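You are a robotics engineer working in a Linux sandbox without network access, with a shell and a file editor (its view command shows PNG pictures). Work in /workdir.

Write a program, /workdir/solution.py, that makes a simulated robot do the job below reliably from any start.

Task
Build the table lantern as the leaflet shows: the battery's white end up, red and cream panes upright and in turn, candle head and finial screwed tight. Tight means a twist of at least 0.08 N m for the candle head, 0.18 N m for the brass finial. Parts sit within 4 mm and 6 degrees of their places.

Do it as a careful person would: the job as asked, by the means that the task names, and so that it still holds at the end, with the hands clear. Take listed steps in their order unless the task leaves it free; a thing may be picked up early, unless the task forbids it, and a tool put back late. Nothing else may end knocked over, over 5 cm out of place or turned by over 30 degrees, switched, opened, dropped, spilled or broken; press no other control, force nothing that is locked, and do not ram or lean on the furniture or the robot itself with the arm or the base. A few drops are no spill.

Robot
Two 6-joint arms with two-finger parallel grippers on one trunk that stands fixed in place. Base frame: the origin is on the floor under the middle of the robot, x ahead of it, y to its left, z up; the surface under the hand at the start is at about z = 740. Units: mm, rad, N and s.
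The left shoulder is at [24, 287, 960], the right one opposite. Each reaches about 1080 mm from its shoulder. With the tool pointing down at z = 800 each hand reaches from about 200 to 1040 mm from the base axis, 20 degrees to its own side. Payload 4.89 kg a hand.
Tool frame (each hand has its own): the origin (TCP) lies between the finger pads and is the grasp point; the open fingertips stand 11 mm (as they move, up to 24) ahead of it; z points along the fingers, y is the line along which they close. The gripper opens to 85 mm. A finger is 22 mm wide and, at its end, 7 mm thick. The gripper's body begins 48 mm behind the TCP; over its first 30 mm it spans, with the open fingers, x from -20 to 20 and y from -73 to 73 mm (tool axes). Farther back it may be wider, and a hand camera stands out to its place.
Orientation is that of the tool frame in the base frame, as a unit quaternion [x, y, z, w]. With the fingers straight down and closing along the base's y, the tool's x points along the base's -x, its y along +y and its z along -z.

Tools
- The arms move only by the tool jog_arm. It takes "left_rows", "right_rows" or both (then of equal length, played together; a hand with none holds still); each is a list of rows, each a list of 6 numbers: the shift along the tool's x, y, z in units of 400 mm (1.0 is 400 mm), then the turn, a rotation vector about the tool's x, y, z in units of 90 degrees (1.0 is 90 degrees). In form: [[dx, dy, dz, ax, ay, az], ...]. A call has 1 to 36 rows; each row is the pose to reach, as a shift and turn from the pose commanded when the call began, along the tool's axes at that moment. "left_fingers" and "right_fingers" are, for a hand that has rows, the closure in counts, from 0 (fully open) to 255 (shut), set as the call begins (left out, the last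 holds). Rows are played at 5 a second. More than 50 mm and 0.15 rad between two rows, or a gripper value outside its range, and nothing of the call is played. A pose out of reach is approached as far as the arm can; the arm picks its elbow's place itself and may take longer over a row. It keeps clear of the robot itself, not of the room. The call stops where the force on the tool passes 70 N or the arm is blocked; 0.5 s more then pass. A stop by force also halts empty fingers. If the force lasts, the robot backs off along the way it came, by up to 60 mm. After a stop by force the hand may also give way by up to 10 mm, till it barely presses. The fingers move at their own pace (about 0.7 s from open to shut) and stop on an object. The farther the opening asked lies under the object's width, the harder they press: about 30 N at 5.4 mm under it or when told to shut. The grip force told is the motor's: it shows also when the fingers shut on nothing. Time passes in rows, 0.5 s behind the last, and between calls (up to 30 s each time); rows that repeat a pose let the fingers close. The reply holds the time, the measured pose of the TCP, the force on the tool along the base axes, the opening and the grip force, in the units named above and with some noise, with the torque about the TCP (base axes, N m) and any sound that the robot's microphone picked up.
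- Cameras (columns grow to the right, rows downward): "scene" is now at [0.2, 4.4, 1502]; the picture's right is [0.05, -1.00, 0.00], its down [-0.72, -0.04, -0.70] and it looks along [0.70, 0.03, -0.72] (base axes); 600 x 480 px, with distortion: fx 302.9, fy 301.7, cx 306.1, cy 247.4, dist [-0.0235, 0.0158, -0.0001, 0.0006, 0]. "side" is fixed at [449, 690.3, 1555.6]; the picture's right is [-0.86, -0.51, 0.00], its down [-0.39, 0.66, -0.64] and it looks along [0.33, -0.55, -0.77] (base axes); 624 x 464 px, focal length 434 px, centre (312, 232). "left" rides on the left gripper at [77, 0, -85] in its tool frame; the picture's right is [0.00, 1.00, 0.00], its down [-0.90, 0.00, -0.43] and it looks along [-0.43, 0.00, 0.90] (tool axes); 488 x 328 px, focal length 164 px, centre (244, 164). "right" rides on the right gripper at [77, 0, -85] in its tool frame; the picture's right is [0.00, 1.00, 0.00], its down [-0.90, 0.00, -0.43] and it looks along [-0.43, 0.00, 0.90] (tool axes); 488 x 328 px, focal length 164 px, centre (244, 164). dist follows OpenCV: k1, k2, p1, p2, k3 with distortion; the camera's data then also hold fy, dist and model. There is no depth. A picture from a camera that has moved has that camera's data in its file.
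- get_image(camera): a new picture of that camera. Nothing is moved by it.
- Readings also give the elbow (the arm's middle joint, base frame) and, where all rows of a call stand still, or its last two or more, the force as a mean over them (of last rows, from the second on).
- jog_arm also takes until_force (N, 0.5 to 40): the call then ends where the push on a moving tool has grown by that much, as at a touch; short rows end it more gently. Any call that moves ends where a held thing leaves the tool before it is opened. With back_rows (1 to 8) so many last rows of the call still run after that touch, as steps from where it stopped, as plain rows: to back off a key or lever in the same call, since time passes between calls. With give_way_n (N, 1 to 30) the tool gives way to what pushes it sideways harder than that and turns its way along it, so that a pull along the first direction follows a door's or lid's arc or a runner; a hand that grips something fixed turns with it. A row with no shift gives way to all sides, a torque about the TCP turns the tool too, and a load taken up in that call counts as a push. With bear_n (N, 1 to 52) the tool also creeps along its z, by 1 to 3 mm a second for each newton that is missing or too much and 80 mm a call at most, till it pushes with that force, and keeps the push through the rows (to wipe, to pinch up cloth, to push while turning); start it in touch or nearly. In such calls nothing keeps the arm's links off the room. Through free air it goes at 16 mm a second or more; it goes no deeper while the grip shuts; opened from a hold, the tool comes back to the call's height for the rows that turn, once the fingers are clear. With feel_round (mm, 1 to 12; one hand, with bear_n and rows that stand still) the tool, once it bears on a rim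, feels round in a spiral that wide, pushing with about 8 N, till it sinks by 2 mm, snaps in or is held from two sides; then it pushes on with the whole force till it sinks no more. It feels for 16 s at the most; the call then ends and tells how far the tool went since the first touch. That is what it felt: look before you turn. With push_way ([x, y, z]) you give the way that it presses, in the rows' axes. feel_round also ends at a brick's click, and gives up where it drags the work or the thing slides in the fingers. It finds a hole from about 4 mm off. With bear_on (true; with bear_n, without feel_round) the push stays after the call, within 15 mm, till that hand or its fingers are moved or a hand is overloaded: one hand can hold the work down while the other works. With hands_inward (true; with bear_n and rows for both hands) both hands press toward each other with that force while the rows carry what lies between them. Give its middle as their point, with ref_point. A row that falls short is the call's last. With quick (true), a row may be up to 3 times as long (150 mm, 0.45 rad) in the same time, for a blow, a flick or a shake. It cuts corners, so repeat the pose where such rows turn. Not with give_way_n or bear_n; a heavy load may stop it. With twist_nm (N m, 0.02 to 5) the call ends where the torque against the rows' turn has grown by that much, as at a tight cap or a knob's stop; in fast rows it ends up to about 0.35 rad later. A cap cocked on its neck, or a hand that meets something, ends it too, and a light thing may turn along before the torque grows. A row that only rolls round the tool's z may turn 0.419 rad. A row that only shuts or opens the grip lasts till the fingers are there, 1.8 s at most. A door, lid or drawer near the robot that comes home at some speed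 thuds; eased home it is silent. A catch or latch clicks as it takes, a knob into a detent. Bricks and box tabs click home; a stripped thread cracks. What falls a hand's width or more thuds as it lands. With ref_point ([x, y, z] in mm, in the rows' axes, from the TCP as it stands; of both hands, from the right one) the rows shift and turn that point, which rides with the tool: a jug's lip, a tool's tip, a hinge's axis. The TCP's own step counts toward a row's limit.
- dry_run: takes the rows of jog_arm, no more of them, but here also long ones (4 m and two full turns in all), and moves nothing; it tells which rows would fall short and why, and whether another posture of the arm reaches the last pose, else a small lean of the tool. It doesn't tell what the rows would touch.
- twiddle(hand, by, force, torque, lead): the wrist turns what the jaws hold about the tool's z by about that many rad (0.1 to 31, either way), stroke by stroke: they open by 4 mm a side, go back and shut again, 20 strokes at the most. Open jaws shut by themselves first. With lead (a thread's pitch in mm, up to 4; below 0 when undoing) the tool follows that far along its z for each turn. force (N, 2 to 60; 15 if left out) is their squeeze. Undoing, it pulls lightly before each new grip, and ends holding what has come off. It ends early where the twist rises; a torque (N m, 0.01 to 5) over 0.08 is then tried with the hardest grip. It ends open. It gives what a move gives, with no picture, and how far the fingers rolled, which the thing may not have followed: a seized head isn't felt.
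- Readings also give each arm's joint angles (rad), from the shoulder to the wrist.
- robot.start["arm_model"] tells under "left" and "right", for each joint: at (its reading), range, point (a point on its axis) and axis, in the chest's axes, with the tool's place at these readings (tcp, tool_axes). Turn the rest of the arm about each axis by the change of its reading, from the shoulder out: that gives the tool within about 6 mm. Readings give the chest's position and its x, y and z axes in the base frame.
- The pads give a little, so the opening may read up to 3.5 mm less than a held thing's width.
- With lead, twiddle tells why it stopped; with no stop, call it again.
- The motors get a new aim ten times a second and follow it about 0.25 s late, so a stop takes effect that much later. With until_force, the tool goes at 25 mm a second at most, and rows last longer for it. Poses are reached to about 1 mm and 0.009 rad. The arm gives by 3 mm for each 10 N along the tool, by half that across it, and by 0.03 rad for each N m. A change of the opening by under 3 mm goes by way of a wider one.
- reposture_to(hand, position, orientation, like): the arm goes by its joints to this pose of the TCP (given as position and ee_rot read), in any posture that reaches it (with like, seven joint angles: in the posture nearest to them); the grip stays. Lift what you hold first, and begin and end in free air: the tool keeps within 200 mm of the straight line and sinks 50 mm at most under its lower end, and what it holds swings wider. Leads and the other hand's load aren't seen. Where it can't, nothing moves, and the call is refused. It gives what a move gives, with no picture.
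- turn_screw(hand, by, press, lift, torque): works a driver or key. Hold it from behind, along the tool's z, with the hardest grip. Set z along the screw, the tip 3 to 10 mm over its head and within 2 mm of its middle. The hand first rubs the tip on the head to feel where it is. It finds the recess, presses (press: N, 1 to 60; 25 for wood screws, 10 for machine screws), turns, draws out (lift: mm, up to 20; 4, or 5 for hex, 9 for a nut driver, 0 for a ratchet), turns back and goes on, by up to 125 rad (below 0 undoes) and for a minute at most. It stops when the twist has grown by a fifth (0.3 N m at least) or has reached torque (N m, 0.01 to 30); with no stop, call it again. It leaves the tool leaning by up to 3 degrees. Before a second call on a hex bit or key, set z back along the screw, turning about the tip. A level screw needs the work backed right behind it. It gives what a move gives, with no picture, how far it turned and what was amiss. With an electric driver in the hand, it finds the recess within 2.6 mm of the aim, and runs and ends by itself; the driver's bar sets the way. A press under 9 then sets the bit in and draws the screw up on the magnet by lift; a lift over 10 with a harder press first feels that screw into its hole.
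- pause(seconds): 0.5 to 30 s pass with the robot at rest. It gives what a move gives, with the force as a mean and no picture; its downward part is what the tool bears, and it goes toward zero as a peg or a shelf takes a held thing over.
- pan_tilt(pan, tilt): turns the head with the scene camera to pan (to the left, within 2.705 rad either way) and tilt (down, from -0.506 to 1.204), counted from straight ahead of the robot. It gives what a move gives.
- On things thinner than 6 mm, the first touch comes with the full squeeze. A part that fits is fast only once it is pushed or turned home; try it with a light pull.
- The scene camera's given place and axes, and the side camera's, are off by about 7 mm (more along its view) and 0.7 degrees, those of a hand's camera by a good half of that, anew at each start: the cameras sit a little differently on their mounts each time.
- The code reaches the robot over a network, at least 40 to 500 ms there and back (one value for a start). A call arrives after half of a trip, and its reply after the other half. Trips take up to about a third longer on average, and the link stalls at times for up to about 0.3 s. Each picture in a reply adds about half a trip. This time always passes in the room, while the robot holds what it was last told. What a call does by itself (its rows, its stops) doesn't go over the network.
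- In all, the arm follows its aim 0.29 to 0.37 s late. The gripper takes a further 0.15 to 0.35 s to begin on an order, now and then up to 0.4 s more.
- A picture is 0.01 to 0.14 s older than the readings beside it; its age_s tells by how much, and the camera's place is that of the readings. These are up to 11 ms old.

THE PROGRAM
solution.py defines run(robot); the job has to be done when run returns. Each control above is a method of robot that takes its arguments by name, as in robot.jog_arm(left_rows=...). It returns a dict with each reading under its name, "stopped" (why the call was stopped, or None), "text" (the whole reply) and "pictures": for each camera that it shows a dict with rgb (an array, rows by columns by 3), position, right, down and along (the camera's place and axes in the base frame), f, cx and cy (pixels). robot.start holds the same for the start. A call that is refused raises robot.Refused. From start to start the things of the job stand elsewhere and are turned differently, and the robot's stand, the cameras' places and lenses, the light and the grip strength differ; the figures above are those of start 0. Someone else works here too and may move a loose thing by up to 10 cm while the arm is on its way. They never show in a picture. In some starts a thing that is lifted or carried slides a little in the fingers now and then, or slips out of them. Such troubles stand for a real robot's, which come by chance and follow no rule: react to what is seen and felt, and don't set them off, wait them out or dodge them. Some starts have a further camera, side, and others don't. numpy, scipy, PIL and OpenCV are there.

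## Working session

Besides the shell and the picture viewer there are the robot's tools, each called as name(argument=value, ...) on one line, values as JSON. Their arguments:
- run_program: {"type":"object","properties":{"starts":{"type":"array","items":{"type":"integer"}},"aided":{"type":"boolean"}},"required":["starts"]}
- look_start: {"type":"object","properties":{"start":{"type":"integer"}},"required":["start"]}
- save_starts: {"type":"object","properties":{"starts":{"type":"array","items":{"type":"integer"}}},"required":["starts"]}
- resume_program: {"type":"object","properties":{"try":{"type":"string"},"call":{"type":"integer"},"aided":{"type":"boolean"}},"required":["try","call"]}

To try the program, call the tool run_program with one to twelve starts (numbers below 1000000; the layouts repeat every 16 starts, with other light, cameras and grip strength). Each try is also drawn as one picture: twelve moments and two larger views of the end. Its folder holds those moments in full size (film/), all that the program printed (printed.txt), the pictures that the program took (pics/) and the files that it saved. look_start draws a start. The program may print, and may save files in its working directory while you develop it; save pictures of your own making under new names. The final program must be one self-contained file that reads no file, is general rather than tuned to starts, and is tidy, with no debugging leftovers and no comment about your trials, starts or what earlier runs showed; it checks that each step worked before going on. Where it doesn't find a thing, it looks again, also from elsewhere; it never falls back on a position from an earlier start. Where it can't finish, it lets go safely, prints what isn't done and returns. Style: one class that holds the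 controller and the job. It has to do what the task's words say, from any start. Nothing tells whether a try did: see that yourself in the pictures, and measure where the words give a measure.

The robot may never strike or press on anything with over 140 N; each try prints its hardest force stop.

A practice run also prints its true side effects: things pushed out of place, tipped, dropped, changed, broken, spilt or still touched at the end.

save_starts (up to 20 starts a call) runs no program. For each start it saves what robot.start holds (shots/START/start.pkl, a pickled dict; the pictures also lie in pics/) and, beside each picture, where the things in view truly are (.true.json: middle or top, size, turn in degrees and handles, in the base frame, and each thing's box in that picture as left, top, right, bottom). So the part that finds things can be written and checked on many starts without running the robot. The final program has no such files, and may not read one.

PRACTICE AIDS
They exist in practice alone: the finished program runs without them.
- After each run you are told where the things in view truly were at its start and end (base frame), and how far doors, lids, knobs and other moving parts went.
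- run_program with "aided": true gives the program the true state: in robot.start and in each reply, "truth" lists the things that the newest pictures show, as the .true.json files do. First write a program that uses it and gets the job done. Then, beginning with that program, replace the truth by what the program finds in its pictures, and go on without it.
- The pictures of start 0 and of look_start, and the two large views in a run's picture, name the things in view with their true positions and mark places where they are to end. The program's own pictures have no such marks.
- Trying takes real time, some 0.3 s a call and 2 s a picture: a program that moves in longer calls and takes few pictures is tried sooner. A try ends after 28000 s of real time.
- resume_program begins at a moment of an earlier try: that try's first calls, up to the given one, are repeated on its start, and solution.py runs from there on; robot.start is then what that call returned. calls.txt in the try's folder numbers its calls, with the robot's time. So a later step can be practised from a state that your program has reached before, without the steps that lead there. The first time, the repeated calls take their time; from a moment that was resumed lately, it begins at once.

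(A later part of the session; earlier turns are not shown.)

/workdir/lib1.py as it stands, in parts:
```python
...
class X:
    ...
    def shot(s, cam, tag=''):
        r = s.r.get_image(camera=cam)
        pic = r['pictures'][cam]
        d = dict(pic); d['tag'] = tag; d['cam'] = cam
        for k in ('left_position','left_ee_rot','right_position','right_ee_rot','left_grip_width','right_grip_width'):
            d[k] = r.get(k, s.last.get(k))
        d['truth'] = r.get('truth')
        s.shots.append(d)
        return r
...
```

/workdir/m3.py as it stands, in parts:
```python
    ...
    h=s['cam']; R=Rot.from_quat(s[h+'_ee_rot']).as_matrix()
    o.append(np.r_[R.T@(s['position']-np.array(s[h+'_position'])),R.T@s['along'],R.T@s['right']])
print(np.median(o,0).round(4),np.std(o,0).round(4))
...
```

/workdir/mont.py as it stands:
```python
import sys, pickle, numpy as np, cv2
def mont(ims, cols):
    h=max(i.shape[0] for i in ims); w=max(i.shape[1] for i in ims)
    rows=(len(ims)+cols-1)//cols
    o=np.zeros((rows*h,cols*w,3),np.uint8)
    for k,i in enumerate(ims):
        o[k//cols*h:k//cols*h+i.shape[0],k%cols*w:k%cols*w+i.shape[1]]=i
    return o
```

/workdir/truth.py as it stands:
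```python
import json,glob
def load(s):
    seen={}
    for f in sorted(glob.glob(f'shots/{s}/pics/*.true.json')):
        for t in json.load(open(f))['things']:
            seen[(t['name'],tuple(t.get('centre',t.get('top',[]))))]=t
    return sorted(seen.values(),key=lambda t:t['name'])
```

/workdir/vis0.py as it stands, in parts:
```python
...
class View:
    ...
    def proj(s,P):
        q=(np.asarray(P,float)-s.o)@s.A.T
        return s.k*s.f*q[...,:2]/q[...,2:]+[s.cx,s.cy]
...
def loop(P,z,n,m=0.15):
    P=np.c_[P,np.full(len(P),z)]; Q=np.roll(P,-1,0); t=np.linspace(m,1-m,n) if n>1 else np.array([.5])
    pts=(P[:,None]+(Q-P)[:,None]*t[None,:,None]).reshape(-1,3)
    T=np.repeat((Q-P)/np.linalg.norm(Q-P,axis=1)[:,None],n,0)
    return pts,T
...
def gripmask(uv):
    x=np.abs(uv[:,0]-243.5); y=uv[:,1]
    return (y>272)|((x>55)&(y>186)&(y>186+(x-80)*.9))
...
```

View /workdir/v/a.png

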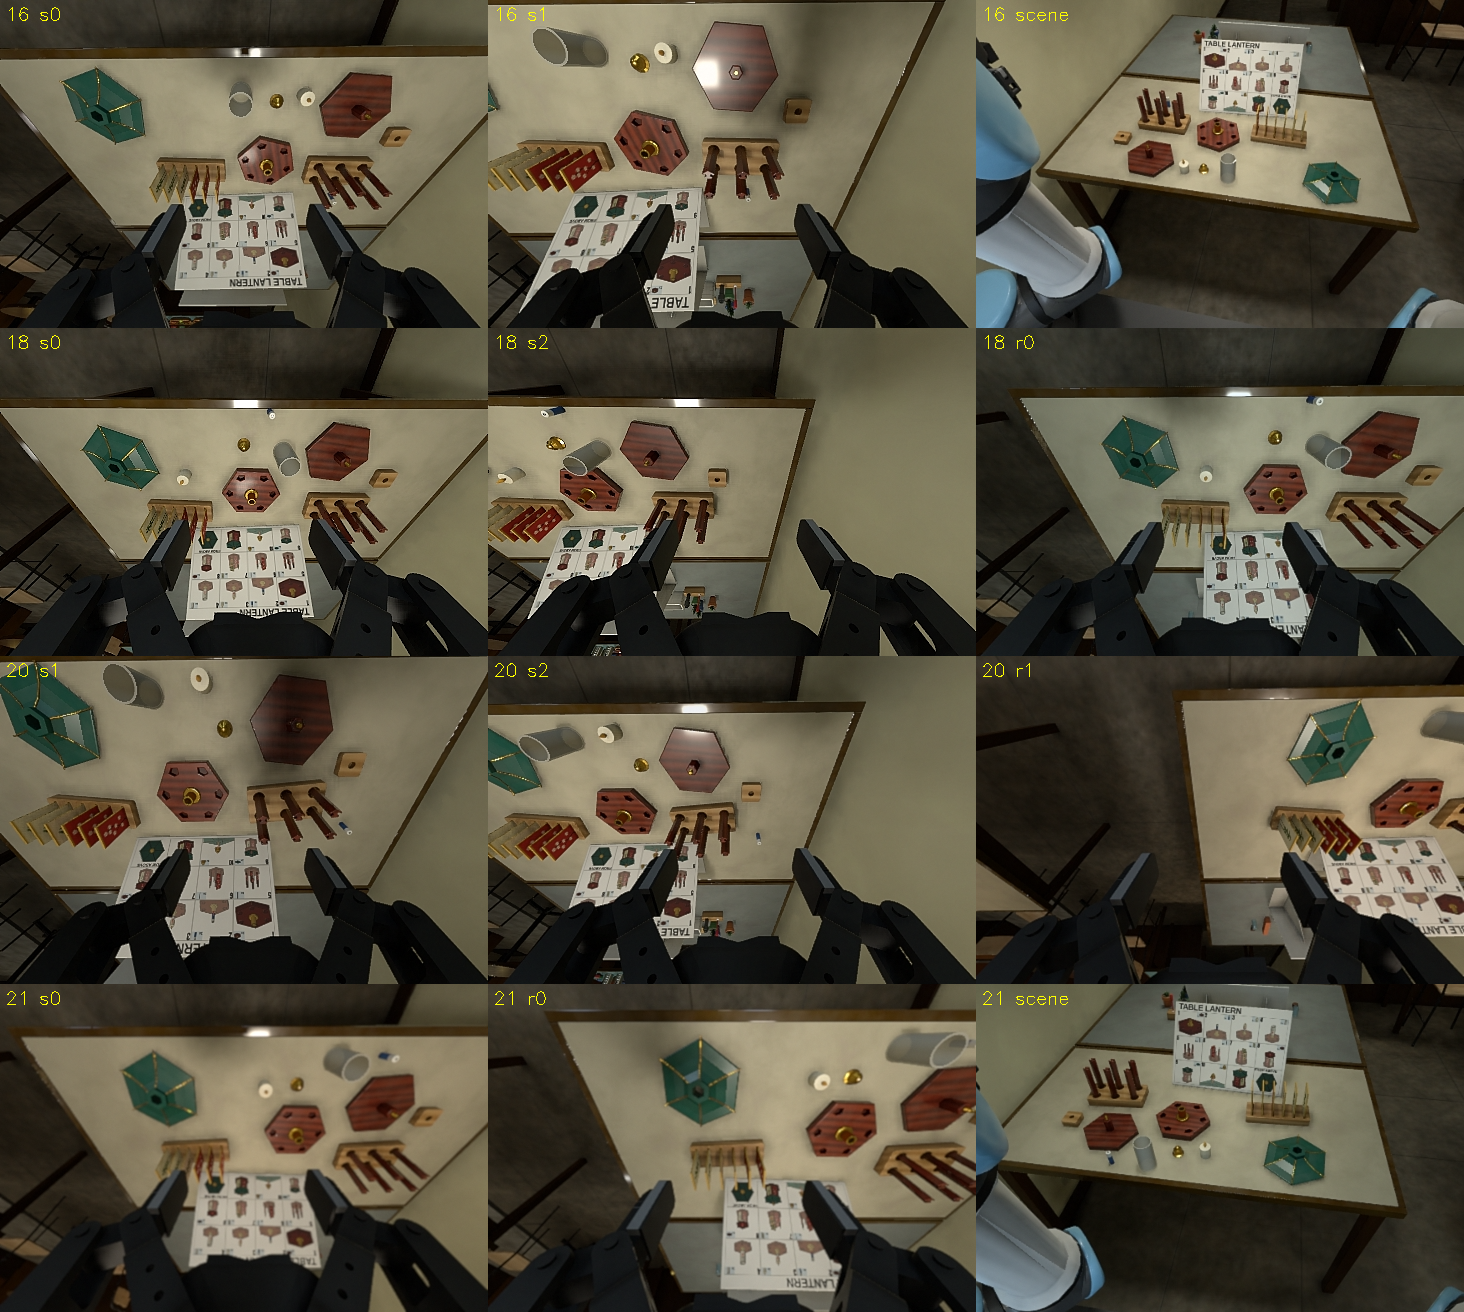

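```bash
cd /workdir; cat > c1.py <<'E'
from vis0 import *
from mont import mont
import truth
import matplotlib; matplotlib.use('Agg'); import matplotlib.pyplot as plt
E
python3 -c "import matplotlib" ; cat > c1.py <<'E'
from vis0 import *
from mont import mont
import truth
G=np.array([[x,y,740] for x in range(600,1000,10) for y in range(-300,600,10)],float)
def at(v,P,im=None):
    uv=v.proj(P); h,w=v.rgb.shape[:2]; ok=(uv[:,0]>1)&(uv[:,0]<w-2)&(uv[:,1]>1)&(uv[:,1]<h-2)&~gripmask(uv)
    uv=uv[ok].round().astype(int); return (v.sm if im is None else im)[uv[:,1],uv[:,0]]
ims=[]
for s in range(16,24):
    S=pickle.load(open(f'runs/007_start{s}/shots.pkl','rb'))
    o=[]
    for k in range(5):
        v=View(S[k]); c=at(v,G); c=c[c[:,1]>np.median(c[:,1])*.85]; t=np.median(c,0); o.append(t.round())
        if (s,k) in ((16,1),(18,3),(21,0)):
            L=np.log((v.sm+6)/(t+6)); a=L[...,0]-L[...,1]; b=L[...,1]-L[...,2]; l=L[...,1]
            for f,sc in ((a,.7),(b,.5),(l,1.2)):
                ims.append(cv2.applyColorMap((128+127*(f[:240]/sc).clip(-1,1)).astype(np.uint8),cv2.COLORMAP_TURBO))
    print(s,*o)
cv2.imwrite('v/a.png',mont(ims,3))
E
python3 c1.py
```

```text
16 [152. 144. 116.] [160. 151. 123.] [160. 150. 123.] [156. 145. 118.] [168. 157. 129.]
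17 [124. 118.  97.] [124. 118.  96.] [112. 106.  87.] [171. 158. 125.] [170. 158. 126.]
18 [162. 152. 123.] [163. 153. 124.] [159. 150. 120.] [138. 138. 115.] [154. 154. 129.]
19 [140. 128. 103.] [143. 132. 107.] [145. 134. 107.] [146. 136. 111.] [145. 135. 112.]
20 [149. 138. 111.] [134. 123.  99.] [151. 140. 114.] [167. 149. 119.] [157. 143. 114.]
21 [151. 137. 108.] [150. 136. 107.] [155. 140. 110.] [159. 147. 118.] [163. 152. 122.]
22 [137. 129. 110.] [149. 140. 120.] [155. 145. 124.] [150. 142. 125.] [162. 153. 135.]
23 [162. 155. 129.] [149. 142. 119.] [157. 151. 126.] [183. 179. 149.] [183. 180. 150.]Traceback (most recent call last):
  File "<string>", line 1, in <module>
    import matplotlib
ModuleNotFoundError: No module named 'matplotlib'
```

View /workdir/v/a.png

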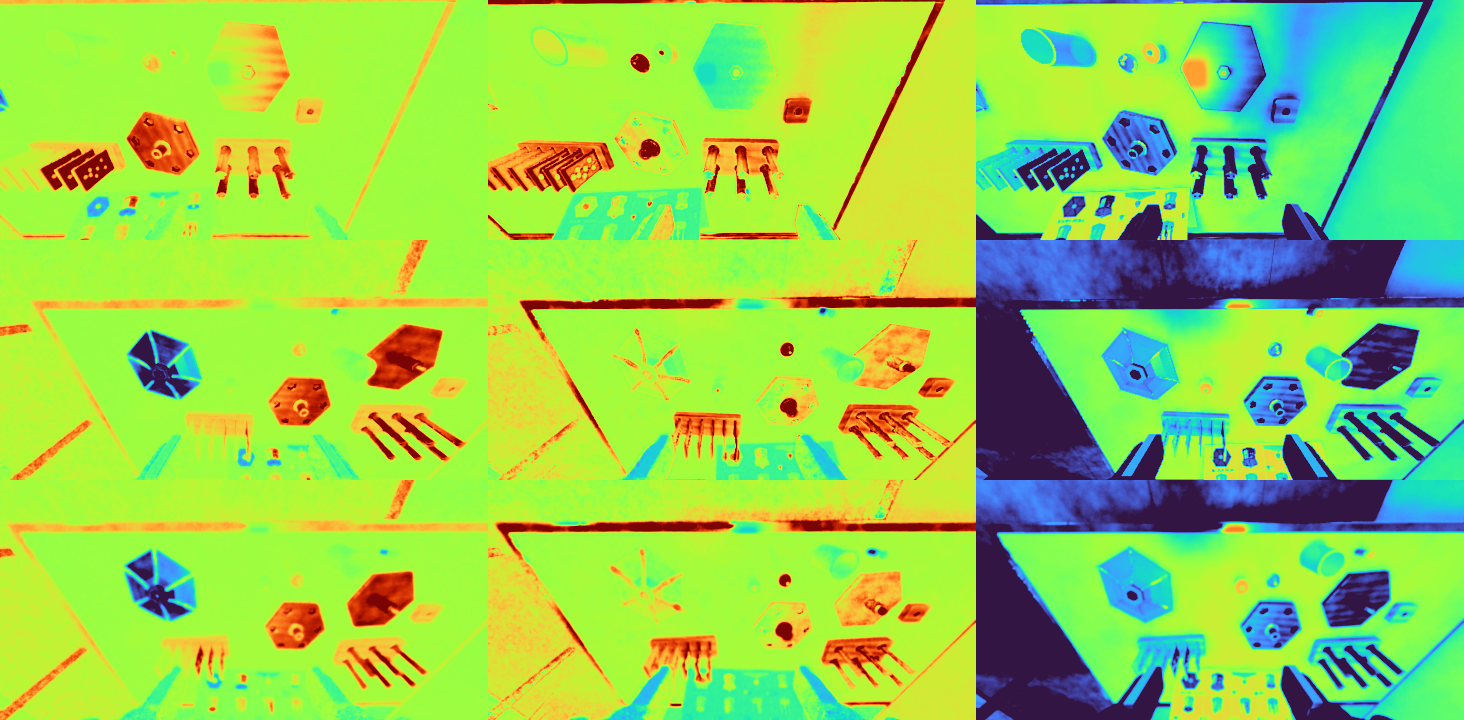

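```bash
mkdir -p /workdir/src; cd /workdir; cat > src/a_geometry.py <<'E'
"""Builds the table lantern in the leaflet's order, by sight and by touch.

Every part has a small 3D model. Parts are found by their colours, measured by fitting the model's
edges to the hand cameras' pictures, and measured again in the fingers before they are set in.
Lengths are in mm, angles in degrees, and poses are 4x4 matrices in the robot's base frame.
"""
import itertools
from types import SimpleNamespace as Record

import cv2
import numpy as np
from scipy import ndimage
from scipy.spatial import ConvexHull
from scipy.spatial.transform import Rotation

TABLE = 740.0
HANDS = ("left", "right")


# ---------------------------------------------------------------- poses

def shift(x=0.0, y=0.0, z=0.0):
    pose = np.eye(4)
    pose[:3, 3] = x, y, z
    return pose


def twist(offset, rotvec):
    pose = shift(*offset)
    pose[:3, :3] = Rotation.from_rotvec(rotvec).as_matrix()
    return pose


def turn(axis, degrees):
    return twist((0, 0, 0), np.eye(3)["xyz".index(axis)] * np.radians(degrees))


def upright(x, y, z, yaw=0.0):
    return shift(x, y, z) @ turn("z", yaw)


def inverse(pose):
    return np.linalg.inv(pose)


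def carry(pose, points):
    return np.asarray(points, float) @ pose[:3, :3].T + pose[:3, 3]


def rotvec_of(pose):
    return Rotation.from_matrix(pose[:3, :3]).as_rotvec()


def yaw_of(pose):
    return np.degrees(np.arctan2(-pose[0, 1], pose[1, 1]))


def lean_of(pose):
    return np.degrees(np.arccos(np.clip(pose[2, 2], -1, 1)))


def wrap(degrees, period=360.0):
    return (degrees + period / 2) % period - period / 2


def unit(vectors):
    return vectors / np.maximum(np.linalg.norm(vectors, axis=-1, keepdims=True), 1e-9)


def ramp(values, low, high):
    return np.clip((values - low) / (high - low), 0, 1)


def nudged(pose, step, pivot):
    """The pose shifted by step[:3] and turned about a pivot by the rotation vector step[3:]."""
    return twist(pivot + step[:3], step[3:]) @ shift(*-pivot) @ pose


def downward(yaw=0.0, tilt=0.0):
    """Tool axes with the fingers down, tilted away from the side that the camera is on."""
    return turn("z", yaw) @ turn("y", 180 - tilt)


# ---------------------------------------------------------------- models

def ring(sides, radius, z):
    angles = np.arange(sides) * 2 * np.pi / sides
    return np.c_[radius * np.cos(angles), radius * np.sin(angles), np.full(sides, float(z))]


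def lathe(sides, *profile):
    """The rings of a convex solid round the z axis, from (radius, z) pairs."""
    return np.array([ring(sides, radius, z) for radius, z in profile])


def prism(outline, *heights):
    return np.array([[(x, y, z) for x, y in outline] for z in heights], float)


def box(length, width, bottom, top):
    x, y = length / 2, width / 2
    return prism([(x, y), (-x, y), (-x, -y), (x, -y)], bottom, top)


def mirrored(half):
    """An outline from its half on the side of positive y."""
    return list(half) + [(x, -y) for x, y in reversed(half) if y > 0]


def planes_of(points):
    return np.unique(ConvexHull(np.reshape(points, (-1, 3))).equations.round(4), axis=0)


def edges_of(rings, lid=True):
    """The edges of a solid as (start, end, normal of one face, normal of the other)."""
    along = np.roll(rings, -1, axis=1)
    faces = unit(np.cross(along[:-1] - rings[:-1], rings[1:] - rings[:-1]))
    cap = unit(np.cross(rings[0, 1] - rings[0, 0], rings[0, 2] - rings[0, 1]))
    caps = np.broadcast_to(cap, rings[:1].shape)
    stack = np.concatenate([-caps, faces, caps])
    rims = np.stack([rings, along, stack[:-1], stack[1:]], axis=2)[:None if lid else -1]
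    rails = np.stack([rings[:-1], rings[1:], faces, np.roll(faces, 1, axis=1)], axis=2)
    return np.concatenate([rims.reshape(-1, 4, 3), rails.reshape(-1, 4, 3)])


def outline_edges(loop):
    up = np.broadcast_to([0.0, 0.0, 1.0], loop.shape)
    return np.stack([loop, np.roll(loop, -1, axis=0), up, up], axis=1)


def model(bodies, marks=(), fill=(), lid=True, step=6.0, **facts):
    """A part's model: convex bodies, outlines on its top faces, and bodies without clear edges."""
    samples = []
    edges = [edges_of(body, lid) for body in bodies] + [outline_edges(mark) for mark in marks]
    for start, end, one, other in np.concatenate(edges):
        count = max(1, int(np.linalg.norm(end - start) / step))
        samples += [(start + (end - start) * (k + 0.5) / count, unit(end - start), one, other)
                    for k in range(count)]
    points, tangents, one, other = np.array(samples).transpose(1, 0, 2)
    bend = (one * other).sum(1)
    solids = list(bodies) + list(fill)
    corners = np.concatenate([solid.reshape(-1, 3) for solid in solids])
    return Record(points=points, tangents=tangents, one=one, other=other,
                  sharp=(bend < 0.8) | (bend > 0.9999), solids=solids,
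                  planes=[planes_of(solid) for solid in solids], height=corners[:, 2].max(),
                  radius=np.hypot(*corners[:, :2].T).max(), **facts)


def disc(radii, z, sides=6):
    return np.concatenate([ring(sides, radius, z) for radius in radii])


POST_OUTLINE = mirrored([(9.5, 0), (2.0, 13.0), (-9.5, 6.4)])
POST_TOP = mirrored([(9.5, 0), (2.0, 13.0), (-1.2, 11.1), (1.7, 6.1), (-3.2, 3.3), (-6.1, 8.3),
                     (-9.5, 6.4)])
SOCKET = prism(mirrored([(81.0, 0), (73.1, 13.75), (60.5, 6.9)]), 24)[0]
POST_RACK = [upright(x, y, 6, 180) for x in (-27, 27) for y in (-70, 0, 70)]
PANE_RACK = [upright(0, y, 6) for y in (87.5, 52.5, 17.5, -17.5, -52.5, -87.5)]
POST_SEATS = [turn("z", 60 * k) @ shift(70.5, 0, 6) for k in range(6)]
LEAFLET_LEAN = turn("y", 28)

MODELS = {
    "base": model(
        [lathe(6, (95, 0), (95, 24)), lathe(24, (12.5, 30), (12.5, 65))],
        [carry(turn("z", 60 * k), SOCKET) for k in range(6)] + [ring(16, 8, 65)],
        [lathe(16, (21.5, 24), (21.5, 28), (19, 30))], period=60,
        colours=[("wood", disc((45, 86), 24), 1), ("brass", disc((16,), 30), 0.6),
                 ("wood", carry(turn("z", 30), disc((100,), 12)), -0.6)]),
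    "crown": model(
        [lathe(6, (93, 0), (93, 20)), lathe(6, (14, 20), (14, 61))],
        fill=[lathe(8, (3.5, 61), (3.5, 78))], period=60,
        colours=[("wood", disc((18, 45, 65, 84), 20), 1), ("brass", disc((16,), 30), -1),
                 ("wood", carry(turn("z", 30), disc((98,), 10)), -0.6)]),
    "roof": model(
        [lathe(6, (102, 0), (102, 3)), lathe(6, (27, 32), (27, 44))], [ring(6, 14.8, 44)],
        [lathe(6, (100, 3), (60, 13)), lathe(6, (60, 13), (27, 32))], period=60,
        colours=[("green", carry(turn("z", 15), disc((50, 80), 12, 12)), 1),
                 ("green", carry(turn("z", 30), disc((104,), 0)), -0.6)]),
    "battery": model(
        [lathe(16, (7, 0), (7, 48))], step=4, period=0,
        colours=[("blue", np.array([(0, 0, 8), (0, 0, 16), (0, 0, 24)]), 1),
                 ("blue", disc((28,), 16), -1)]),
    "candle head": model(
        [lathe(24, (17, 0), (17, 40))], fill=[lathe(8, (2, 40), (4.6, 49), (0.5, 64))], period=0,
        colours=[("white", disc((11,), 40), 1), ("white", disc((34,), 30, 10), -1),
                 ("paper", disc((34,), 30, 10), -1)]),
    "chimney": model(
        [lathe(24, (26.5, 0), (26.5, 100))], period=0,
        colours=[("frost", np.concatenate([disc((14,), z) for z in (15, 50, 85)]), 1),
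                 ("frost", disc((70,), 50, 10), -1)]),
    "finial": model(
        [lathe(24, (18, 0), (18, 3), (13, 7)), lathe(24, (13, 7), (13, 20), (5, 26))],
        fill=[lathe(8, (5, 26), (6.5, 29), (1, 35))], period=0,
        colours=[("brass", disc((0, 9), 12), 1), ("brass", disc((34,), 8, 10), -1),
                 ("wood", disc((34,), 8, 10), -1), ("pine", disc((34,), 8, 10), -0.5)]),
    "post": model(
        [prism(POST_OUTLINE, 0, 142)], [prism(POST_TOP, 142)[0]], lid=False, step=5, period=360,
        colours=[("wood", np.array([(0, 0, z) for z in range(35, 140, 20)]), 1)]),
    "pane": model([box(60, 4, 0, 125)], period=180, colours=[]),
    "post rack": model(
        [box(104, 204, 0, 24)], step=12, period=180,
        colours=[("wood", np.array([carry(seat, (0, 0, z)) for seat in POST_RACK
                                    for z in (45, 85, 125)]), 1),
                 ("pine", box(80, 70, 24, 24)[0], 0.5), ("pine", box(90, 190, 24, 24)[0], 0.5)]),
    "pane rack": model(
        [box(80, 220, 0, 24)], step=12, period=360,
        colours=[("red", np.array([carry(seat, (x, 0, z)) for seat in PANE_RACK[:3]
                                   for x in (-20, 20) for z in (40, 100)]), 0.7),
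                 ("yellow", np.array([carry(seat, (x, 0, 124)) for seat in PANE_RACK
                                      for x in (-20, 0, 20)]), 1),
                 ("pine", np.array([(x, y, 22) for x in (-35, 35)
                                    for y in range(-100, 101, 40)]), 1)]),
    "leaflet": model(
        [carry(LEAFLET_LEAN, box(2, 420, 0, 300))], step=15, period=360,
        colours=[("paper", carry(LEAFLET_LEAN, [(0, y, z) for y in range(-200, 201, 50)
                                                for z in (12, 95, 185, 285)]), 1),
                 ("paper", np.array([(-22, y, 0) for y in range(-200, 201, 50)]), -0.6),
                 ("paper", carry(LEAFLET_LEAN, [(0, y, z) for y in (-232, 232)
                                                for z in (10, 40, 70)]), -0.5)]),
}

CAMERA_MOUNT = shift(76.6, 0, -84.7) @ turn("y", -25.51) @ turn("z", 90)


def fingertips(opening):
    """How far the fingertips stand ahead of the tool's origin."""
    return np.sqrt(57.15 ** 2 - (opening / 2 - 5.6) ** 2) - 32.6


def hand_solids(opening):
    """Convex bodies that cover the gripper, in the tool's frame."""
    inner, tip = opening / 2, fingertips(opening)
    knuckle = -70 - 25 * (opening / 85) ** 2
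    finger = [(11.5, [(inner, tip), (inner + 7, tip), (inner + 13, tip - 7), (inner + 13, tip - 38),
                      (inner, tip - 38)]),
              (14, [(inner, tip - 37), (inner + 14, tip - 37), (inner + 33, tip - 46),
                    (70, knuckle), (30, -95), (inner, tip - 50)]),
              (19.5, [(inner + 1, tip - 46), (inner + 12, tip - 42), (22, -90), (6, -85)])]
    solids = [np.array([(x, side * y, z) for x in (-half, half) for y, z in outline])
              for half, outline in finger for side in (-1, 1)]
    return solids + [box(40, 76, -100, -48), lathe(12, (39, -280), (39, -95)),
                     carry(shift(-45), box(26, 38, -124, -80)),
                     carry(shift(68), box(62, 32, -122, -80))]


def surface_points(solid, step):
    """Points all over a convex body's surface."""
    corners = solid.reshape(-1, 3)
    points = []
    for a, b, c in corners[ConvexHull(corners).simplices]:
        count = int(max(np.linalg.norm(b - a), np.linalg.norm(c - a), np.linalg.norm(c - b)) / step) + 1
        points += [a + (b - a) * i / count + (c - a) * j / count
                   for i in range(count + 1) for j in range(count + 1 - i)]
    points = np.array(points)
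    return points[np.unique((points / step * 1.5).round(), axis=0, return_index=True)[1]]


def hidden(points, eye, planes, grow):
    """Which points a convex body, grown by a margin, hides from the eye."""
    start = points @ planes[:, :3].T + planes[:, 3] - grow
    rate = (eye - points) @ planes[:, :3].T
    crossing = -start / np.where(np.abs(rate) < 1e-9, 1e-9, rate)
    enters = np.where(rate < 0, crossing, 0).max(axis=1)
    leaves = np.where(rate >= 0, crossing, 1).min(axis=1)
    return np.maximum(enters, 0) < np.minimum(leaves, 1)
E
cat > src/b_vision.py <<'E'


# ---------------------------------------------------------------- pictures

def make_view(picture, lens, opening):
    """A hand camera's picture. Its lens record holds the corrections that calibration finds."""
    axes = np.array([picture["right"], picture["down"], picture["along"]], float).T
    told = twist(picture["position"], Rotation.from_matrix(axes).as_rotvec())
    rgb = cv2.GaussianBlur(np.asarray(picture["rgb"], np.float32), (0, 0), 0.6)
    return Record(rgb=rgb, told=told, tool=told @ inverse(CAMERA_MOUNT), lens=lens, f=picture["f"],
                  centre=np.array([picture["cx"], picture["cy"]]) - 0.5, maps=None,
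                  gripper=[planes_of(solid) for solid in hand_solids(opening)[:7]])


def camera_of(view):
    return view.told @ twist(view.lens.error[:3], view.lens.error[3:6])


def project(view, points):
    local = carry(inverse(camera_of(view)), points)
    focal = view.f * (1 + view.lens.error[6])
    return focal * local[..., :2] / np.maximum(local[..., 2:], 1.0) + view.centre


def in_picture(view, pixels, border=3):
    size = np.array(view.rgb.shape[1::-1])
    return ((pixels > border) & (pixels < size - 1 - border)).all(axis=-1)


def behind_gripper(view, points, grow):
    to_tool = inverse(view.tool)
    local, eye = carry(to_tool, points), carry(to_tool, camera_of(view)[:3, 3])
    return np.any([hidden(local, eye, planes, grow) for planes in view.gripper], axis=0)


def colour_maps(view):
    """How much each pixel looks like each material, judged against the table's own colour."""
    if view.maps is not None:
        return view.maps
    rows, columns = np.mgrid[:view.rgb.shape[0]:2, :view.rgb.shape[1]:2]
    rays = np.dstack([(columns - view.centre[0]) / view.f, (rows - view.centre[1]) / view.f,
                      np.ones(rows.shape)])
    covered = behind_gripper(view, carry(camera_of(view), 400 * rays.reshape(-1, 3)), 4)
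    covered = cv2.resize(covered.reshape(rows.shape).astype(np.uint8), view.rgb.shape[1::-1])
    if view.lens.white is None:
        grid = np.array(list(itertools.product(range(600, 950, 10), range(-300, 600, 10), [TABLE])))
        pixels = project(view, grid)
        column, row = pixels[in_picture(view, pixels)].astype(int).T
        seen = view.rgb[row, column][covered[row, column] == 0]
        view.lens.white = np.median(seen[seen[:, 1] > 0.85 * np.median(seen[:, 1])], axis=0)
    red, light, blue = np.log((view.rgb + 6) / (view.lens.white + 6)).transpose(2, 0, 1)
    warm, sunny = red - light, light - blue
    around = cv2.medianBlur(view.rgb[..., 1].astype(np.uint8), 71)
    contrast = light - np.log((around + 6.0) / (view.lens.white[1] + 6))
    plain = ramp(np.abs(warm), 0.14, 0.07)
    wood = np.maximum(ramp(warm - sunny, 0.1, 0.28), ramp(warm, 0.38, 0.55) * ramp(sunny, 0.8, 0.6))
    view.maps = {
        "wood": wood * ramp(warm, 0.02, 0.1),
        "red": ramp(warm, 0.6, 1.0),
        "green": ramp(-warm, 0.15, 0.35) * ramp(sunny, -0.4, -0.25),
        "blue": ramp(-warm - sunny, 0.2, 0.55) * ramp(-sunny, 0.1, 0.22) * ramp(-warm, 0.04, 0.12),
        "brass": ramp(sunny - warm, 0.2, 0.5) * ramp(warm, -0.1, 0),
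        "yellow": ramp(sunny, 0.15, 0.35) * ramp(light, -0.7, -0.35),
        "pine": ramp(warm, 0.07, 0.15) * ramp(sunny, 0.04, 0.14) * (1 - wood),
        "white": ramp(contrast, 0.06, 0.22) * plain * ramp(np.abs(sunny + 0.02), 0.2, 0.1),
        "frost": ramp(-contrast, 0.04, 0.16) * plain * ramp(np.abs(sunny + 0.1), 0.16, 0.08)
        * ramp(light, -1.0, -0.8),
        "paper": ramp(-sunny, 0.06, 0.12) * plain * ramp(light, -0.5, -0.25),
        "table": ramp(np.abs(warm), 0.1, 0.06) * ramp(np.abs(sunny - 0.05), 0.16, 0.11)
        * ramp(light, -0.8, -0.6),
        "open": 1.0 - covered}
    return view.maps


def colour_score(kind, places, yaw, views):
    """How well the colours in the views agree with a part standing at each of these places."""
    score = 0.0
    for colour, probes, weight in MODELS[kind].colours:
        points = places[:, None] + carry(turn("z", yaw), probes)
        total = count = 0.0
        for view in views:
            maps = colour_maps(view)
            pixels = project(view, points).astype(np.float32)
            seen = cv2.remap(maps["open"].astype(np.float32), pixels, None, cv2.INTER_NEAREST)
            total += (seen * cv2.remap(maps[colour], pixels, None, cv2.INTER_LINEAR)).sum(axis=1)
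            count += seen.sum(axis=1)
        score += weight * total / np.maximum(count, 1.5 * len(probes))
    return score / sum(weight for _, _, weight in MODELS[kind].colours if weight > 0)


def colour_candidates(kind, views, allowed, count):
    """The best places on the table for a part, by colour, as (score, pose)."""
    shape = MODELS[kind]
    step = float(np.clip(shape.radius / 8, 4, 14))
    xs, ys = np.arange(440, 1200, step), np.arange(-620, 860, step)
    places = np.stack(np.meshgrid(xs, ys, [TABLE]), axis=-1).reshape(-1, 3)
    places = places[allowed(places)]
    yaws = [0] if not shape.period else np.arange(-30, 30, 7.5) if shape.period == 60 \
        else np.arange(-36, 37, 6)
    scores = np.array([np.concatenate([colour_score(kind, chunk, yaw, views) for chunk
                                       in np.array_split(places, len(places) // 8000 + 1)])
                       for yaw in yaws])
    best, found = scores.max(axis=0), []
    for _ in range(count):
        index = best.argmax()
        place, yaw, score = places[index], yaws[scores[:, index].argmax()], best[index]
        nearby = place + np.mgrid[-3:4, -3:4, :1].reshape(3, -1).T * step / 3
        for angle in yaw + np.arange(-4.5, 5, 1.5) * bool(shape.period):
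            finer = colour_score(kind, nearby, angle, views)
            if finer.max() > score:
                place, yaw, score = nearby[finer.argmax()], angle, finer.max()
        found.append((score, upright(*place, yaw)))
        best = np.where(np.linalg.norm(places - place, axis=1) < shape.radius + 15, -9, best)
    return found


# ---------------------------------------------------------------- fitting models to edges

def visible_edges(shape, pose, view, others):
    """The model's edge samples that this view shows: points, pixels, and normals in the picture."""
    eye = camera_of(view)[:3, 3]
    own_eye = carry(inverse(pose), eye)
    one = ((own_eye - shape.points) * shape.one).sum(axis=1) > 0
    other = ((own_eye - shape.points) * shape.other).sum(axis=1) > 0
    chosen = np.flatnonzero((one != other) | (one & other & shape.sharp))
    for planes in shape.planes:
        chosen = chosen[~hidden(shape.points[chosen], own_eye, planes, -0.4)]
    points = carry(pose, shape.points[chosen])
    keep = in_picture(view, project(view, points)) & ~behind_gripper(view, points, 2.5)
    for part in others:
        back = inverse(part.pose)
        for planes in MODELS[part.kind].planes:
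            keep[keep] = ~hidden(carry(back, points[keep]), carry(back, eye), planes, 0.3)
    chosen, points = chosen[keep], points[keep]
    pixels = project(view, points)
    along = project(view, points + shape.tangents[chosen] @ pose[:3, :3].T) - pixels
    return Record(view=view, points=points, pixels=pixels, normals=unit(along)[:, ::-1] * (-1, 1),
                  outline=(one != other)[chosen],
                  weight=np.minimum(np.linalg.norm(along, axis=1) * 1.6, 1.0))


def edge_profiles(edges, reach):
    """Edge strength across each sample: offsets in pixels, raw slope, and a share from 0 to 1."""
    offsets = np.arange(-reach - 0.5, reach + 0.51, 0.25)
    across = edges.pixels[:, None] + edges.normals[:, None] * offsets[:, None]
    along = edges.normals[:, None, ::-1] * (1, -1)
    colour = np.mean([cv2.remap(edges.view.rgb, (across + k * along).astype(np.float32), None,
                                cv2.INTER_CUBIC, borderMode=cv2.BORDER_REPLICATE)
                      for k in (-1, 0, 1)], axis=0)
    slope = np.linalg.norm(colour[:, 4:] - colour[:, :-4], axis=2)
    relative = (slope / (colour[:, 2:-2].mean(axis=2) + 30)) ** 2
    return offsets[2:-2], slope, relative / (relative + 0.09 ** 2)


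def edge_offsets(edges, reach):
    """Where the picture's edge lies from each sample, in pixels, and how clear it is."""
    offsets, slope, share = edge_profiles(edges, reach + 0.5)
    peaks = (slope[:, 1:-1] >= slope[:, :-2]) & (slope[:, 1:-1] > slope[:, 2:])
    liking = peaks * slope[:, 1:-1] * np.exp(-(offsets[1:-1] / reach) ** 2)
    rows, best = np.arange(len(slope)), liking.argmax(axis=1) + 1
    before, peak, after = (slope[rows, best + k] for k in (-1, 0, 1))
    between = 0.5 * (before - after) / np.minimum(before - 2 * peak + after, -1e-6)
    return offsets[best] + 0.25 * np.clip(between, -1, 1), share[rows, best] * peaks.any(axis=1)


def edge_jacobians(edges, pivot):
    """How the samples move across their edges with the part's pose and with the lens error."""
    view, camera = edges.view, camera_of(edges.view)
    local = carry(inverse(camera), edges.points)
    outward = ((edges.pixels - view.centre) * edges.normals).sum(axis=1, keepdims=True)
    slope = np.c_[view.f * edges.normals, -outward] / local[:, 2:]
    world = slope @ camera[:3, :3].T
    return (np.c_[world, np.cross(edges.points - pivot, world)],
            np.c_[-slope, np.cross(slope, local), outward])


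def freedom(x=0.0, y=0.0, z=0.0, roll=0.0, pitch=0.0, yaw=0.0, axes=np.eye(4)):
    """How far a pose may be off along and about some axes, as a matrix of standard steps."""
    spread = np.r_[x, y, z, np.radians([roll, pitch, yaw])]
    return np.kron(np.eye(2), axes[:3, :3]) * spread


def search_pose(shape, pose, views, spread, pivot, others, random):
    """The pose within the spread at which the model's edges meet the most edges in the views."""
    sets = [visible_edges(shape, pose, view, others) for view in views]
    sets = [edges for edges in sets if len(edges.points)]
    if not sets:
        return np.zeros(6)
    moves = np.concatenate([edge_jacobians(edges, pivot)[0] for edges in sets]) @ spread
    reach = float(np.clip(np.ceil(2.5 * np.linalg.norm(moves, axis=1).max()), 2, 30))
    share = np.concatenate([edge_profiles(edges, reach)[2] * (edges.weight * (0.5 + edges.outline))[:, None]
                            for edges in sets])
    share = (share - 0.7 * ndimage.uniform_filter1d(share, 21, axis=1)) / len(share)
    tries, rows = np.zeros((1, 6)), np.arange(len(share))
    for scale, count in ((1.1, 2500), (0.3, 800), (0.1, 400)):
        tries = np.r_[tries, tries[random.integers(len(tries), size=count)]
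                      + random.normal(size=(count, 6)) * scale * spread.any(axis=0)]
        columns = np.clip(np.rint((tries @ moves.T + reach) * 4).astype(int), 0, share.shape[1] - 1)
        scores = share[rows, columns].sum(axis=1) - 0.004 * (tries ** 2).sum(axis=1)
        tries = tries[np.argsort(-scores)[:12]]
    return spread @ tries[0]


def fit_pose(kind, pose, views, spread, others=(), pivot=(0, 0, 0), search=True):
    """Fits a model to the views. Gives the pose, the share of its edges found, and its doubt."""
    shape, random = MODELS[kind], np.random.default_rng(0)
    pivot, step = carry(pose, pivot), np.zeros(6)
    for scale in (1.0, 0.35) if search else ():
        step += search_pose(shape, nudged(pose, step, pivot), views, spread * scale,
                            pivot + step[:3], others, random)
    amount, support, seen = np.linalg.pinv(spread) @ step, 0.0, 0
    for reach in (2.5, 2.0, 1.5, 1.5):
        step = spread @ amount
        normal, pull, found, total = np.eye(6), -amount, 0.0, 0.0
        for view in views:
            edges = visible_edges(shape, nudged(pose, step, pivot), view, others)
            if len(edges.points):
                offsets, share = edge_offsets(edges, reach)
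                moves = edge_jacobians(edges, pivot + step[:3])[0] @ spread
                counts = edges.weight * (0.5 + 0.5 * edges.outline)
                weights = counts * share / (1 + (offsets / (0.3 * reach)) ** 2) / 0.6 ** 2
                normal += moves.T @ (moves * weights[:, None])
                pull += moves.T @ (offsets * weights)
                found += (counts * ramp(share, 0.1, 0.4) * ramp(np.abs(offsets), 1.3, 0.6)).sum()
                total += counts.sum()
        amount = amount + np.linalg.solve(normal, pull)
        support, seen = found / max(total, 6.0), total
    return Record(pose=nudged(pose, spread @ amount, pivot), support=support, seen=seen,
                  doubt=spread @ np.linalg.solve(normal, spread.T))


def calibrate(parts, views, others):
    """Adjusts the lenses' errors and the places of these parts together, to fit all the views."""
    lenses = list({id(view.lens): view.lens for view in views}.values())
    lens_spread = np.array([3, 3, 3, 0.006, 0.006, 0.006, 0.01])
    first = 7 * len(lenses)
    for reach in (4.0, 3.0, 2.5, 2.0, 1.5, 1.5, 1.5):
        normal = np.diag(np.r_[np.tile(lens_spread ** -2, len(lenses)),
                               np.tile([0.01, 0.01, 100], len(parts))])
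        pull = np.r_[np.concatenate([-lens.error / lens_spread ** 2 for lens in lenses]),
                     np.zeros(3 * len(parts))]
        for (index, part), view in itertools.product(enumerate(parts), views):
            edges = visible_edges(MODELS[part.kind], part.pose, view,
                                  [other for other in others if other is not part])
            if len(edges.points):
                offsets, share = edge_offsets(edges, reach)
                by_pose, by_lens = edge_jacobians(edges, part.pose[:3, 3])
                at = 7 * [lens is view.lens for lens in lenses].index(True)
                moves = np.zeros((len(offsets), len(pull)))
                moves[:, at:at + 7] = by_lens
                moves[:, first + 3 * index:first + 3 * index + 3] = by_pose[:, (0, 1, 5)]
                weights = (edges.weight * (0.5 + 0.5 * edges.outline) * share
                           / (1 + (offsets / (0.3 * reach)) ** 2) / 0.6 ** 2)
                normal += moves.T @ (moves * weights[:, None])
                pull += moves.T @ (offsets * weights)
        step = np.linalg.solve(normal, pull)
        for lens, change in zip(lenses, step[:first].reshape(-1, 7)):
            lens.error = lens.error + change
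        for part, (x, y, yaw) in zip(parts, step[first:].reshape(-1, 3)):
            part.pose = nudged(part.pose, np.array([x, y, 0, 0, 0, yaw]), part.pose[:3, 3])
E
cat > dv.py <<'E'
import pickle,time,sys
exec(open('/workdir/src/a_geometry.py').read()); exec(open('/workdir/src/b_vision.py').read())
from mont import mont
import truth
np.set_printoptions(suppress=True,linewidth=200,precision=2)
def load(run,lenses=None):
    L=lenses or {h:Record(error=np.zeros(7),white=None) for h in HANDS}
    out=[]
    for s in pickle.load(open(f'/workdir/runs/{run}/shots.pkl','rb')):
        if s['cam'] in L:
            v=make_view(s,L[s['cam']],s[s['cam']+'_grip_width']); v.tag=s['tag']; v.raw=s['rgb']; out.append(v)
    return out,L
def draw(v,items,sc=2,others=(),crop=True,gain=1):
    im=cv2.resize((np.asarray(v.raw)[:,:,::-1]*float(gain)).clip(0,255).astype(np.uint8),None,fx=sc,fy=sc,interpolation=cv2.INTER_CUBIC); al=[]
    for kind,pose in items:
        e=visible_edges(MODELS[kind],pose,v,[o for o in others if o.pose is not pose])
        if not len(e.points): continue
        off,sh=edge_offsets(e,1.5); al.append(e.pixels)
        for p,o,s in zip((e.pixels+.5)*sc-.5,off,sh):
            cv2.circle(im,(int(p[0]*16),int(p[1]*16)),14,(0,255,0) if abs(o)<.9 and s>.25 else (255,0,255),-1,cv2.LINE_AA,4)
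    if crop and al:
        al=np.concatenate(al); lo=np.maximum(al.min(0)-12,0)*sc; hi=(al.max(0)+12)*sc
        im=im[int(lo[1]):int(hi[1]),int(lo[0]):int(hi[0])].copy()
    cv2.putText(im,v.tag,(3,14),0,.45,(0,255,255),1)
    return im
def P(p): return f"({p[0,3]:.1f},{p[1,3]:.1f},{p[2,3]:.1f} y{yaw_of(p):.1f} l{lean_of(p):.1f})"
E
cat > t1.py <<'E'
from dv import *
for s in range(16,24):
    V,L=load(f'007_start{s}'); T=truth.load(s%16)
    tr={'base':'lantern base','crown':'lantern crown','battery':'blue battery','chimney':'frosted chimney','post rack':'lantern post','pane rack':'lantern pane'}
    print('--',s)
    for k in MODELS:
        if k in('post','pane'): continue
        t0=time.time()
        C=colour_candidates(k,V,lambda p:np.ones(len(p),bool),2)
        e=''
        if k in tr:
            c=np.mean([t['centre'] for t in T if t['name'].endswith(tr[k])],0); e=(C[0][1][:2,3]-c[:2]).round(0)
        print(f"{k:11s}",' '.join(f"{sc:.2f}({p[0,3]:.0f},{p[1,3]:.0f},{yaw_of(p):.0f})" for sc,p in C),e,f'{time.time()-t0:.1f}s' if s==16 else '')
E
python3 t1.py
```

```text
-- 16
base        0.78(828,191,18) 0.50(654,409,26) [4. 3.] 2.1s
crown       0.88(649,411,26) 0.54(793,170,-7) [-3.  3.] 1.5s
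roof        0.93(652,-246,-15) 0.24(1112,-72,18)  1.2s
battery     0.18(623,-256,-0) 0.18(993,464,-0) [-363. -704.] 0.6s
candle head 0.77(620,271,-0) 0.70(555,-272,-0)  1.3s
chimney     0.73(601,115,-0) 0.30(1183,301,-0) [-13.   4.] 1.2s
finial      0.78(633,201,-0) 0.69(527,-444,-0)  2.2s
post rack   0.77(860,425,-4) 0.51(487,299,2) [4. 4.] 1.4s
pane rack   0.46(860,-60,-2) 0.34(851,439,-0) [ 6. -8.] 2.2s
leaflet     0.75(991,94,4) 0.38(1079,-181,40)  3.2s
-- 17
base        0.81(666,49,-15) 0.44(610,275,-3) [ 2. -1.] 
crown       0.83(599,271,3) 0.52(653,93,16) [ -4. -15.] 
roof        0.89(597,-331,-22) 0.43(487,-331,-26)  
battery     0.50(747,421,-0) 0.22(568,-347,-0) [ -2. -11.] 
candle head 0.69(500,-356,-0) 0.66(515,-547,-0)  
chimney     0.76(600,-141,-0) 0.49(607,-104,-0) [  2. -16.] 
finial      0.85(521,97,-0) 0.83(479,-415,-0)  
post rack   0.78(818,285,-9) 0.52(445,262,-0) [ 6. -0.] 
pane rack   0.45(818,-214,10) 0.37(454,220,-0) [3. 2.] 
leaflet     0.80(925,66,-4) 0.55(1033,-270,38)  
-- 18
base        0.83(832,144,-30) 0.46(701,385,20) [-4.  1.] 
crown       0.86(700,384,20) 0.54(796,132,-3) [-6.  1.] 
roof        0.93(729,-233,12) 0.25(1112,-59,-16)  
battery     0.91(589,183,-0) 0.19(592,200,-0) [-7.  1.] 
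candle head 0.80(773,-60,-0) 0.69(607,-420,-0)  
chimney     0.76(683,227,-0) 0.37(712,248,-0) [-16.  -1.] 
finial      0.96(675,121,-0) 0.73(575,-448,-0)  
post rack   0.84(893,439,-2) 0.48(921,-107,3) [-3.  3.] 
pane rack   0.52(921,-107,-3) 0.32(897,435,-7) [ 1. -7.] 
leaflet     0.77(1014,131,3) 0.32(1126,-125,33)  
-- 19
base        0.92(776,104,-29) 0.43(642,318,22) [0. 0.] 
crown       0.81(642,329,22) 0.55(738,81,-0) [-2.  0.] 
roof        0.97(597,-204,-9) 0.40(487,-148,12)  
battery     0.40(843,523,-0) 0.33(572,-195,-0) [-2.  1.] 
candle head 0.89(581,472,-0) 0.68(695,-217,-0)  
chimney     0.67(596,-7,-0) 0.44(624,16,-0) [-11.  -8.] 
finial      0.90(587,121,-0) 0.78(479,-359,-0)  
post rack   0.78(813,323,-2) 0.50(440,229,-0) [-2. -0.] 
pane rack   0.55(776,-149,-0) 0.32(809,318,-9) [ 1. -0.] 
leaflet     0.81(902,99,-0) 0.50(972,-172,39)  
-- 20
base        0.88(808,267,-30) 0.47(654,500,-34) [1. 5.] 
crown       0.85(645,508,21) 0.54(769,248,2) [-6.  6.] 
roof        0.90(644,-25,-15) 0.28(529,-8,26)  
battery     0.74(909,693,-0) 0.38(613,-29,-0) [-4.  1.] 
candle head 0.69(549,253,-0) 0.67(577,321,-0)  
chimney     0.61(593,219,-0) 0.44(587,180,-0) [ 2. 16.] 
finial      0.97(655,357,-0) 0.73(532,-359,-0)  
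post rack   0.81(832,514,4) 0.56(482,341,-0) [0. 7.] 
pane rack   0.49(860,-46,-4) 0.33(818,519,10) [ -1. -26.] 
leaflet     0.80(953,276,2) 0.43(1065,617,-36)  
-- 21
base        0.87(776,282,-29) 0.47(689,520,-22) [-6.  4.] 
crown       0.86(696,512,-18) 0.52(731,271,-0) [-5.  8.] 
roof        0.89(665,-97,-9) 0.20(712,13,-32)  
battery     0.29(637,-117,-0) 0.25(568,444,-0) [  60. -569.] 
candle head 0.80(643,179,-0) 0.73(556,-128,-0)  
chimney     0.56(579,323,-0) 0.37(580,363,-0) [ -7. -18.] 
finial      0.76(640,265,-0) 0.66(525,-363,-0)  
post rack   0.84(874,547,3) 0.53(477,318,-2) [-5.  2.] 
pane rack   0.54(855,-27,6) 0.36(482,337,-0) [-4.  8.] 
leaflet     0.81(977,164,-3) 0.42(1051,425,-39)  
-- 22
base        0.87(824,259,20) 0.49(626,484,-27) [-5. -0.] 
crown       0.86(626,492,-27) 0.52(789,252,-3) [-1.  3.] 
roof        0.91(614,-76,10) 0.29(504,-29,12)  
battery     0.69(861,648,-0) 0.10(584,-79,-0) [-4.  2.] 
candle head 0.88(615,245,-0) 0.66(545,-165,-0)  
chimney     0.70(639,135,-0) 0.30(1175,-31,-0) [-14.  -0.] 
finial      0.96(627,316,-0) 0.71(528,-368,-0)  
post rack   0.83(837,491,-4) 0.53(482,346,-0) [-3.  0.] 
pane rack   0.52(855,24,21) 0.33(823,486,-7) [-4.  2.] 
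leaflet     0.52(981,192,3) 0.29(1023,449,-36)  
-- 23
base        0.82(800,100,-30) 0.48(630,338,-32) [-3. -1.] 
crown       0.84(630,337,27) 0.52(758,89,-3) [-3. -3.] 
roof        0.89(623,-229,-24) 0.26(708,-310,-15)  
battery     0.87(761,589,-0) 0.34(599,-239,-0) [-1. -3.] 
candle head 0.70(557,-139,-0) 0.65(556,263,-0)  
chimney     0.73(628,99,-0) 0.39(656,124,-0) [-14.  -6.] 
finial      0.68(528,-355,-0) 0.70(529,-503,-0)  
post rack   0.74(837,327,7) 0.50(487,267,-0) [1. 1.] 
pane rack   0.47(837,-195,-3) 0.31(496,-382,3) [-5. -2.] 
leaflet     0.70(953,66,6) 0.40(1000,323,-38)  
```

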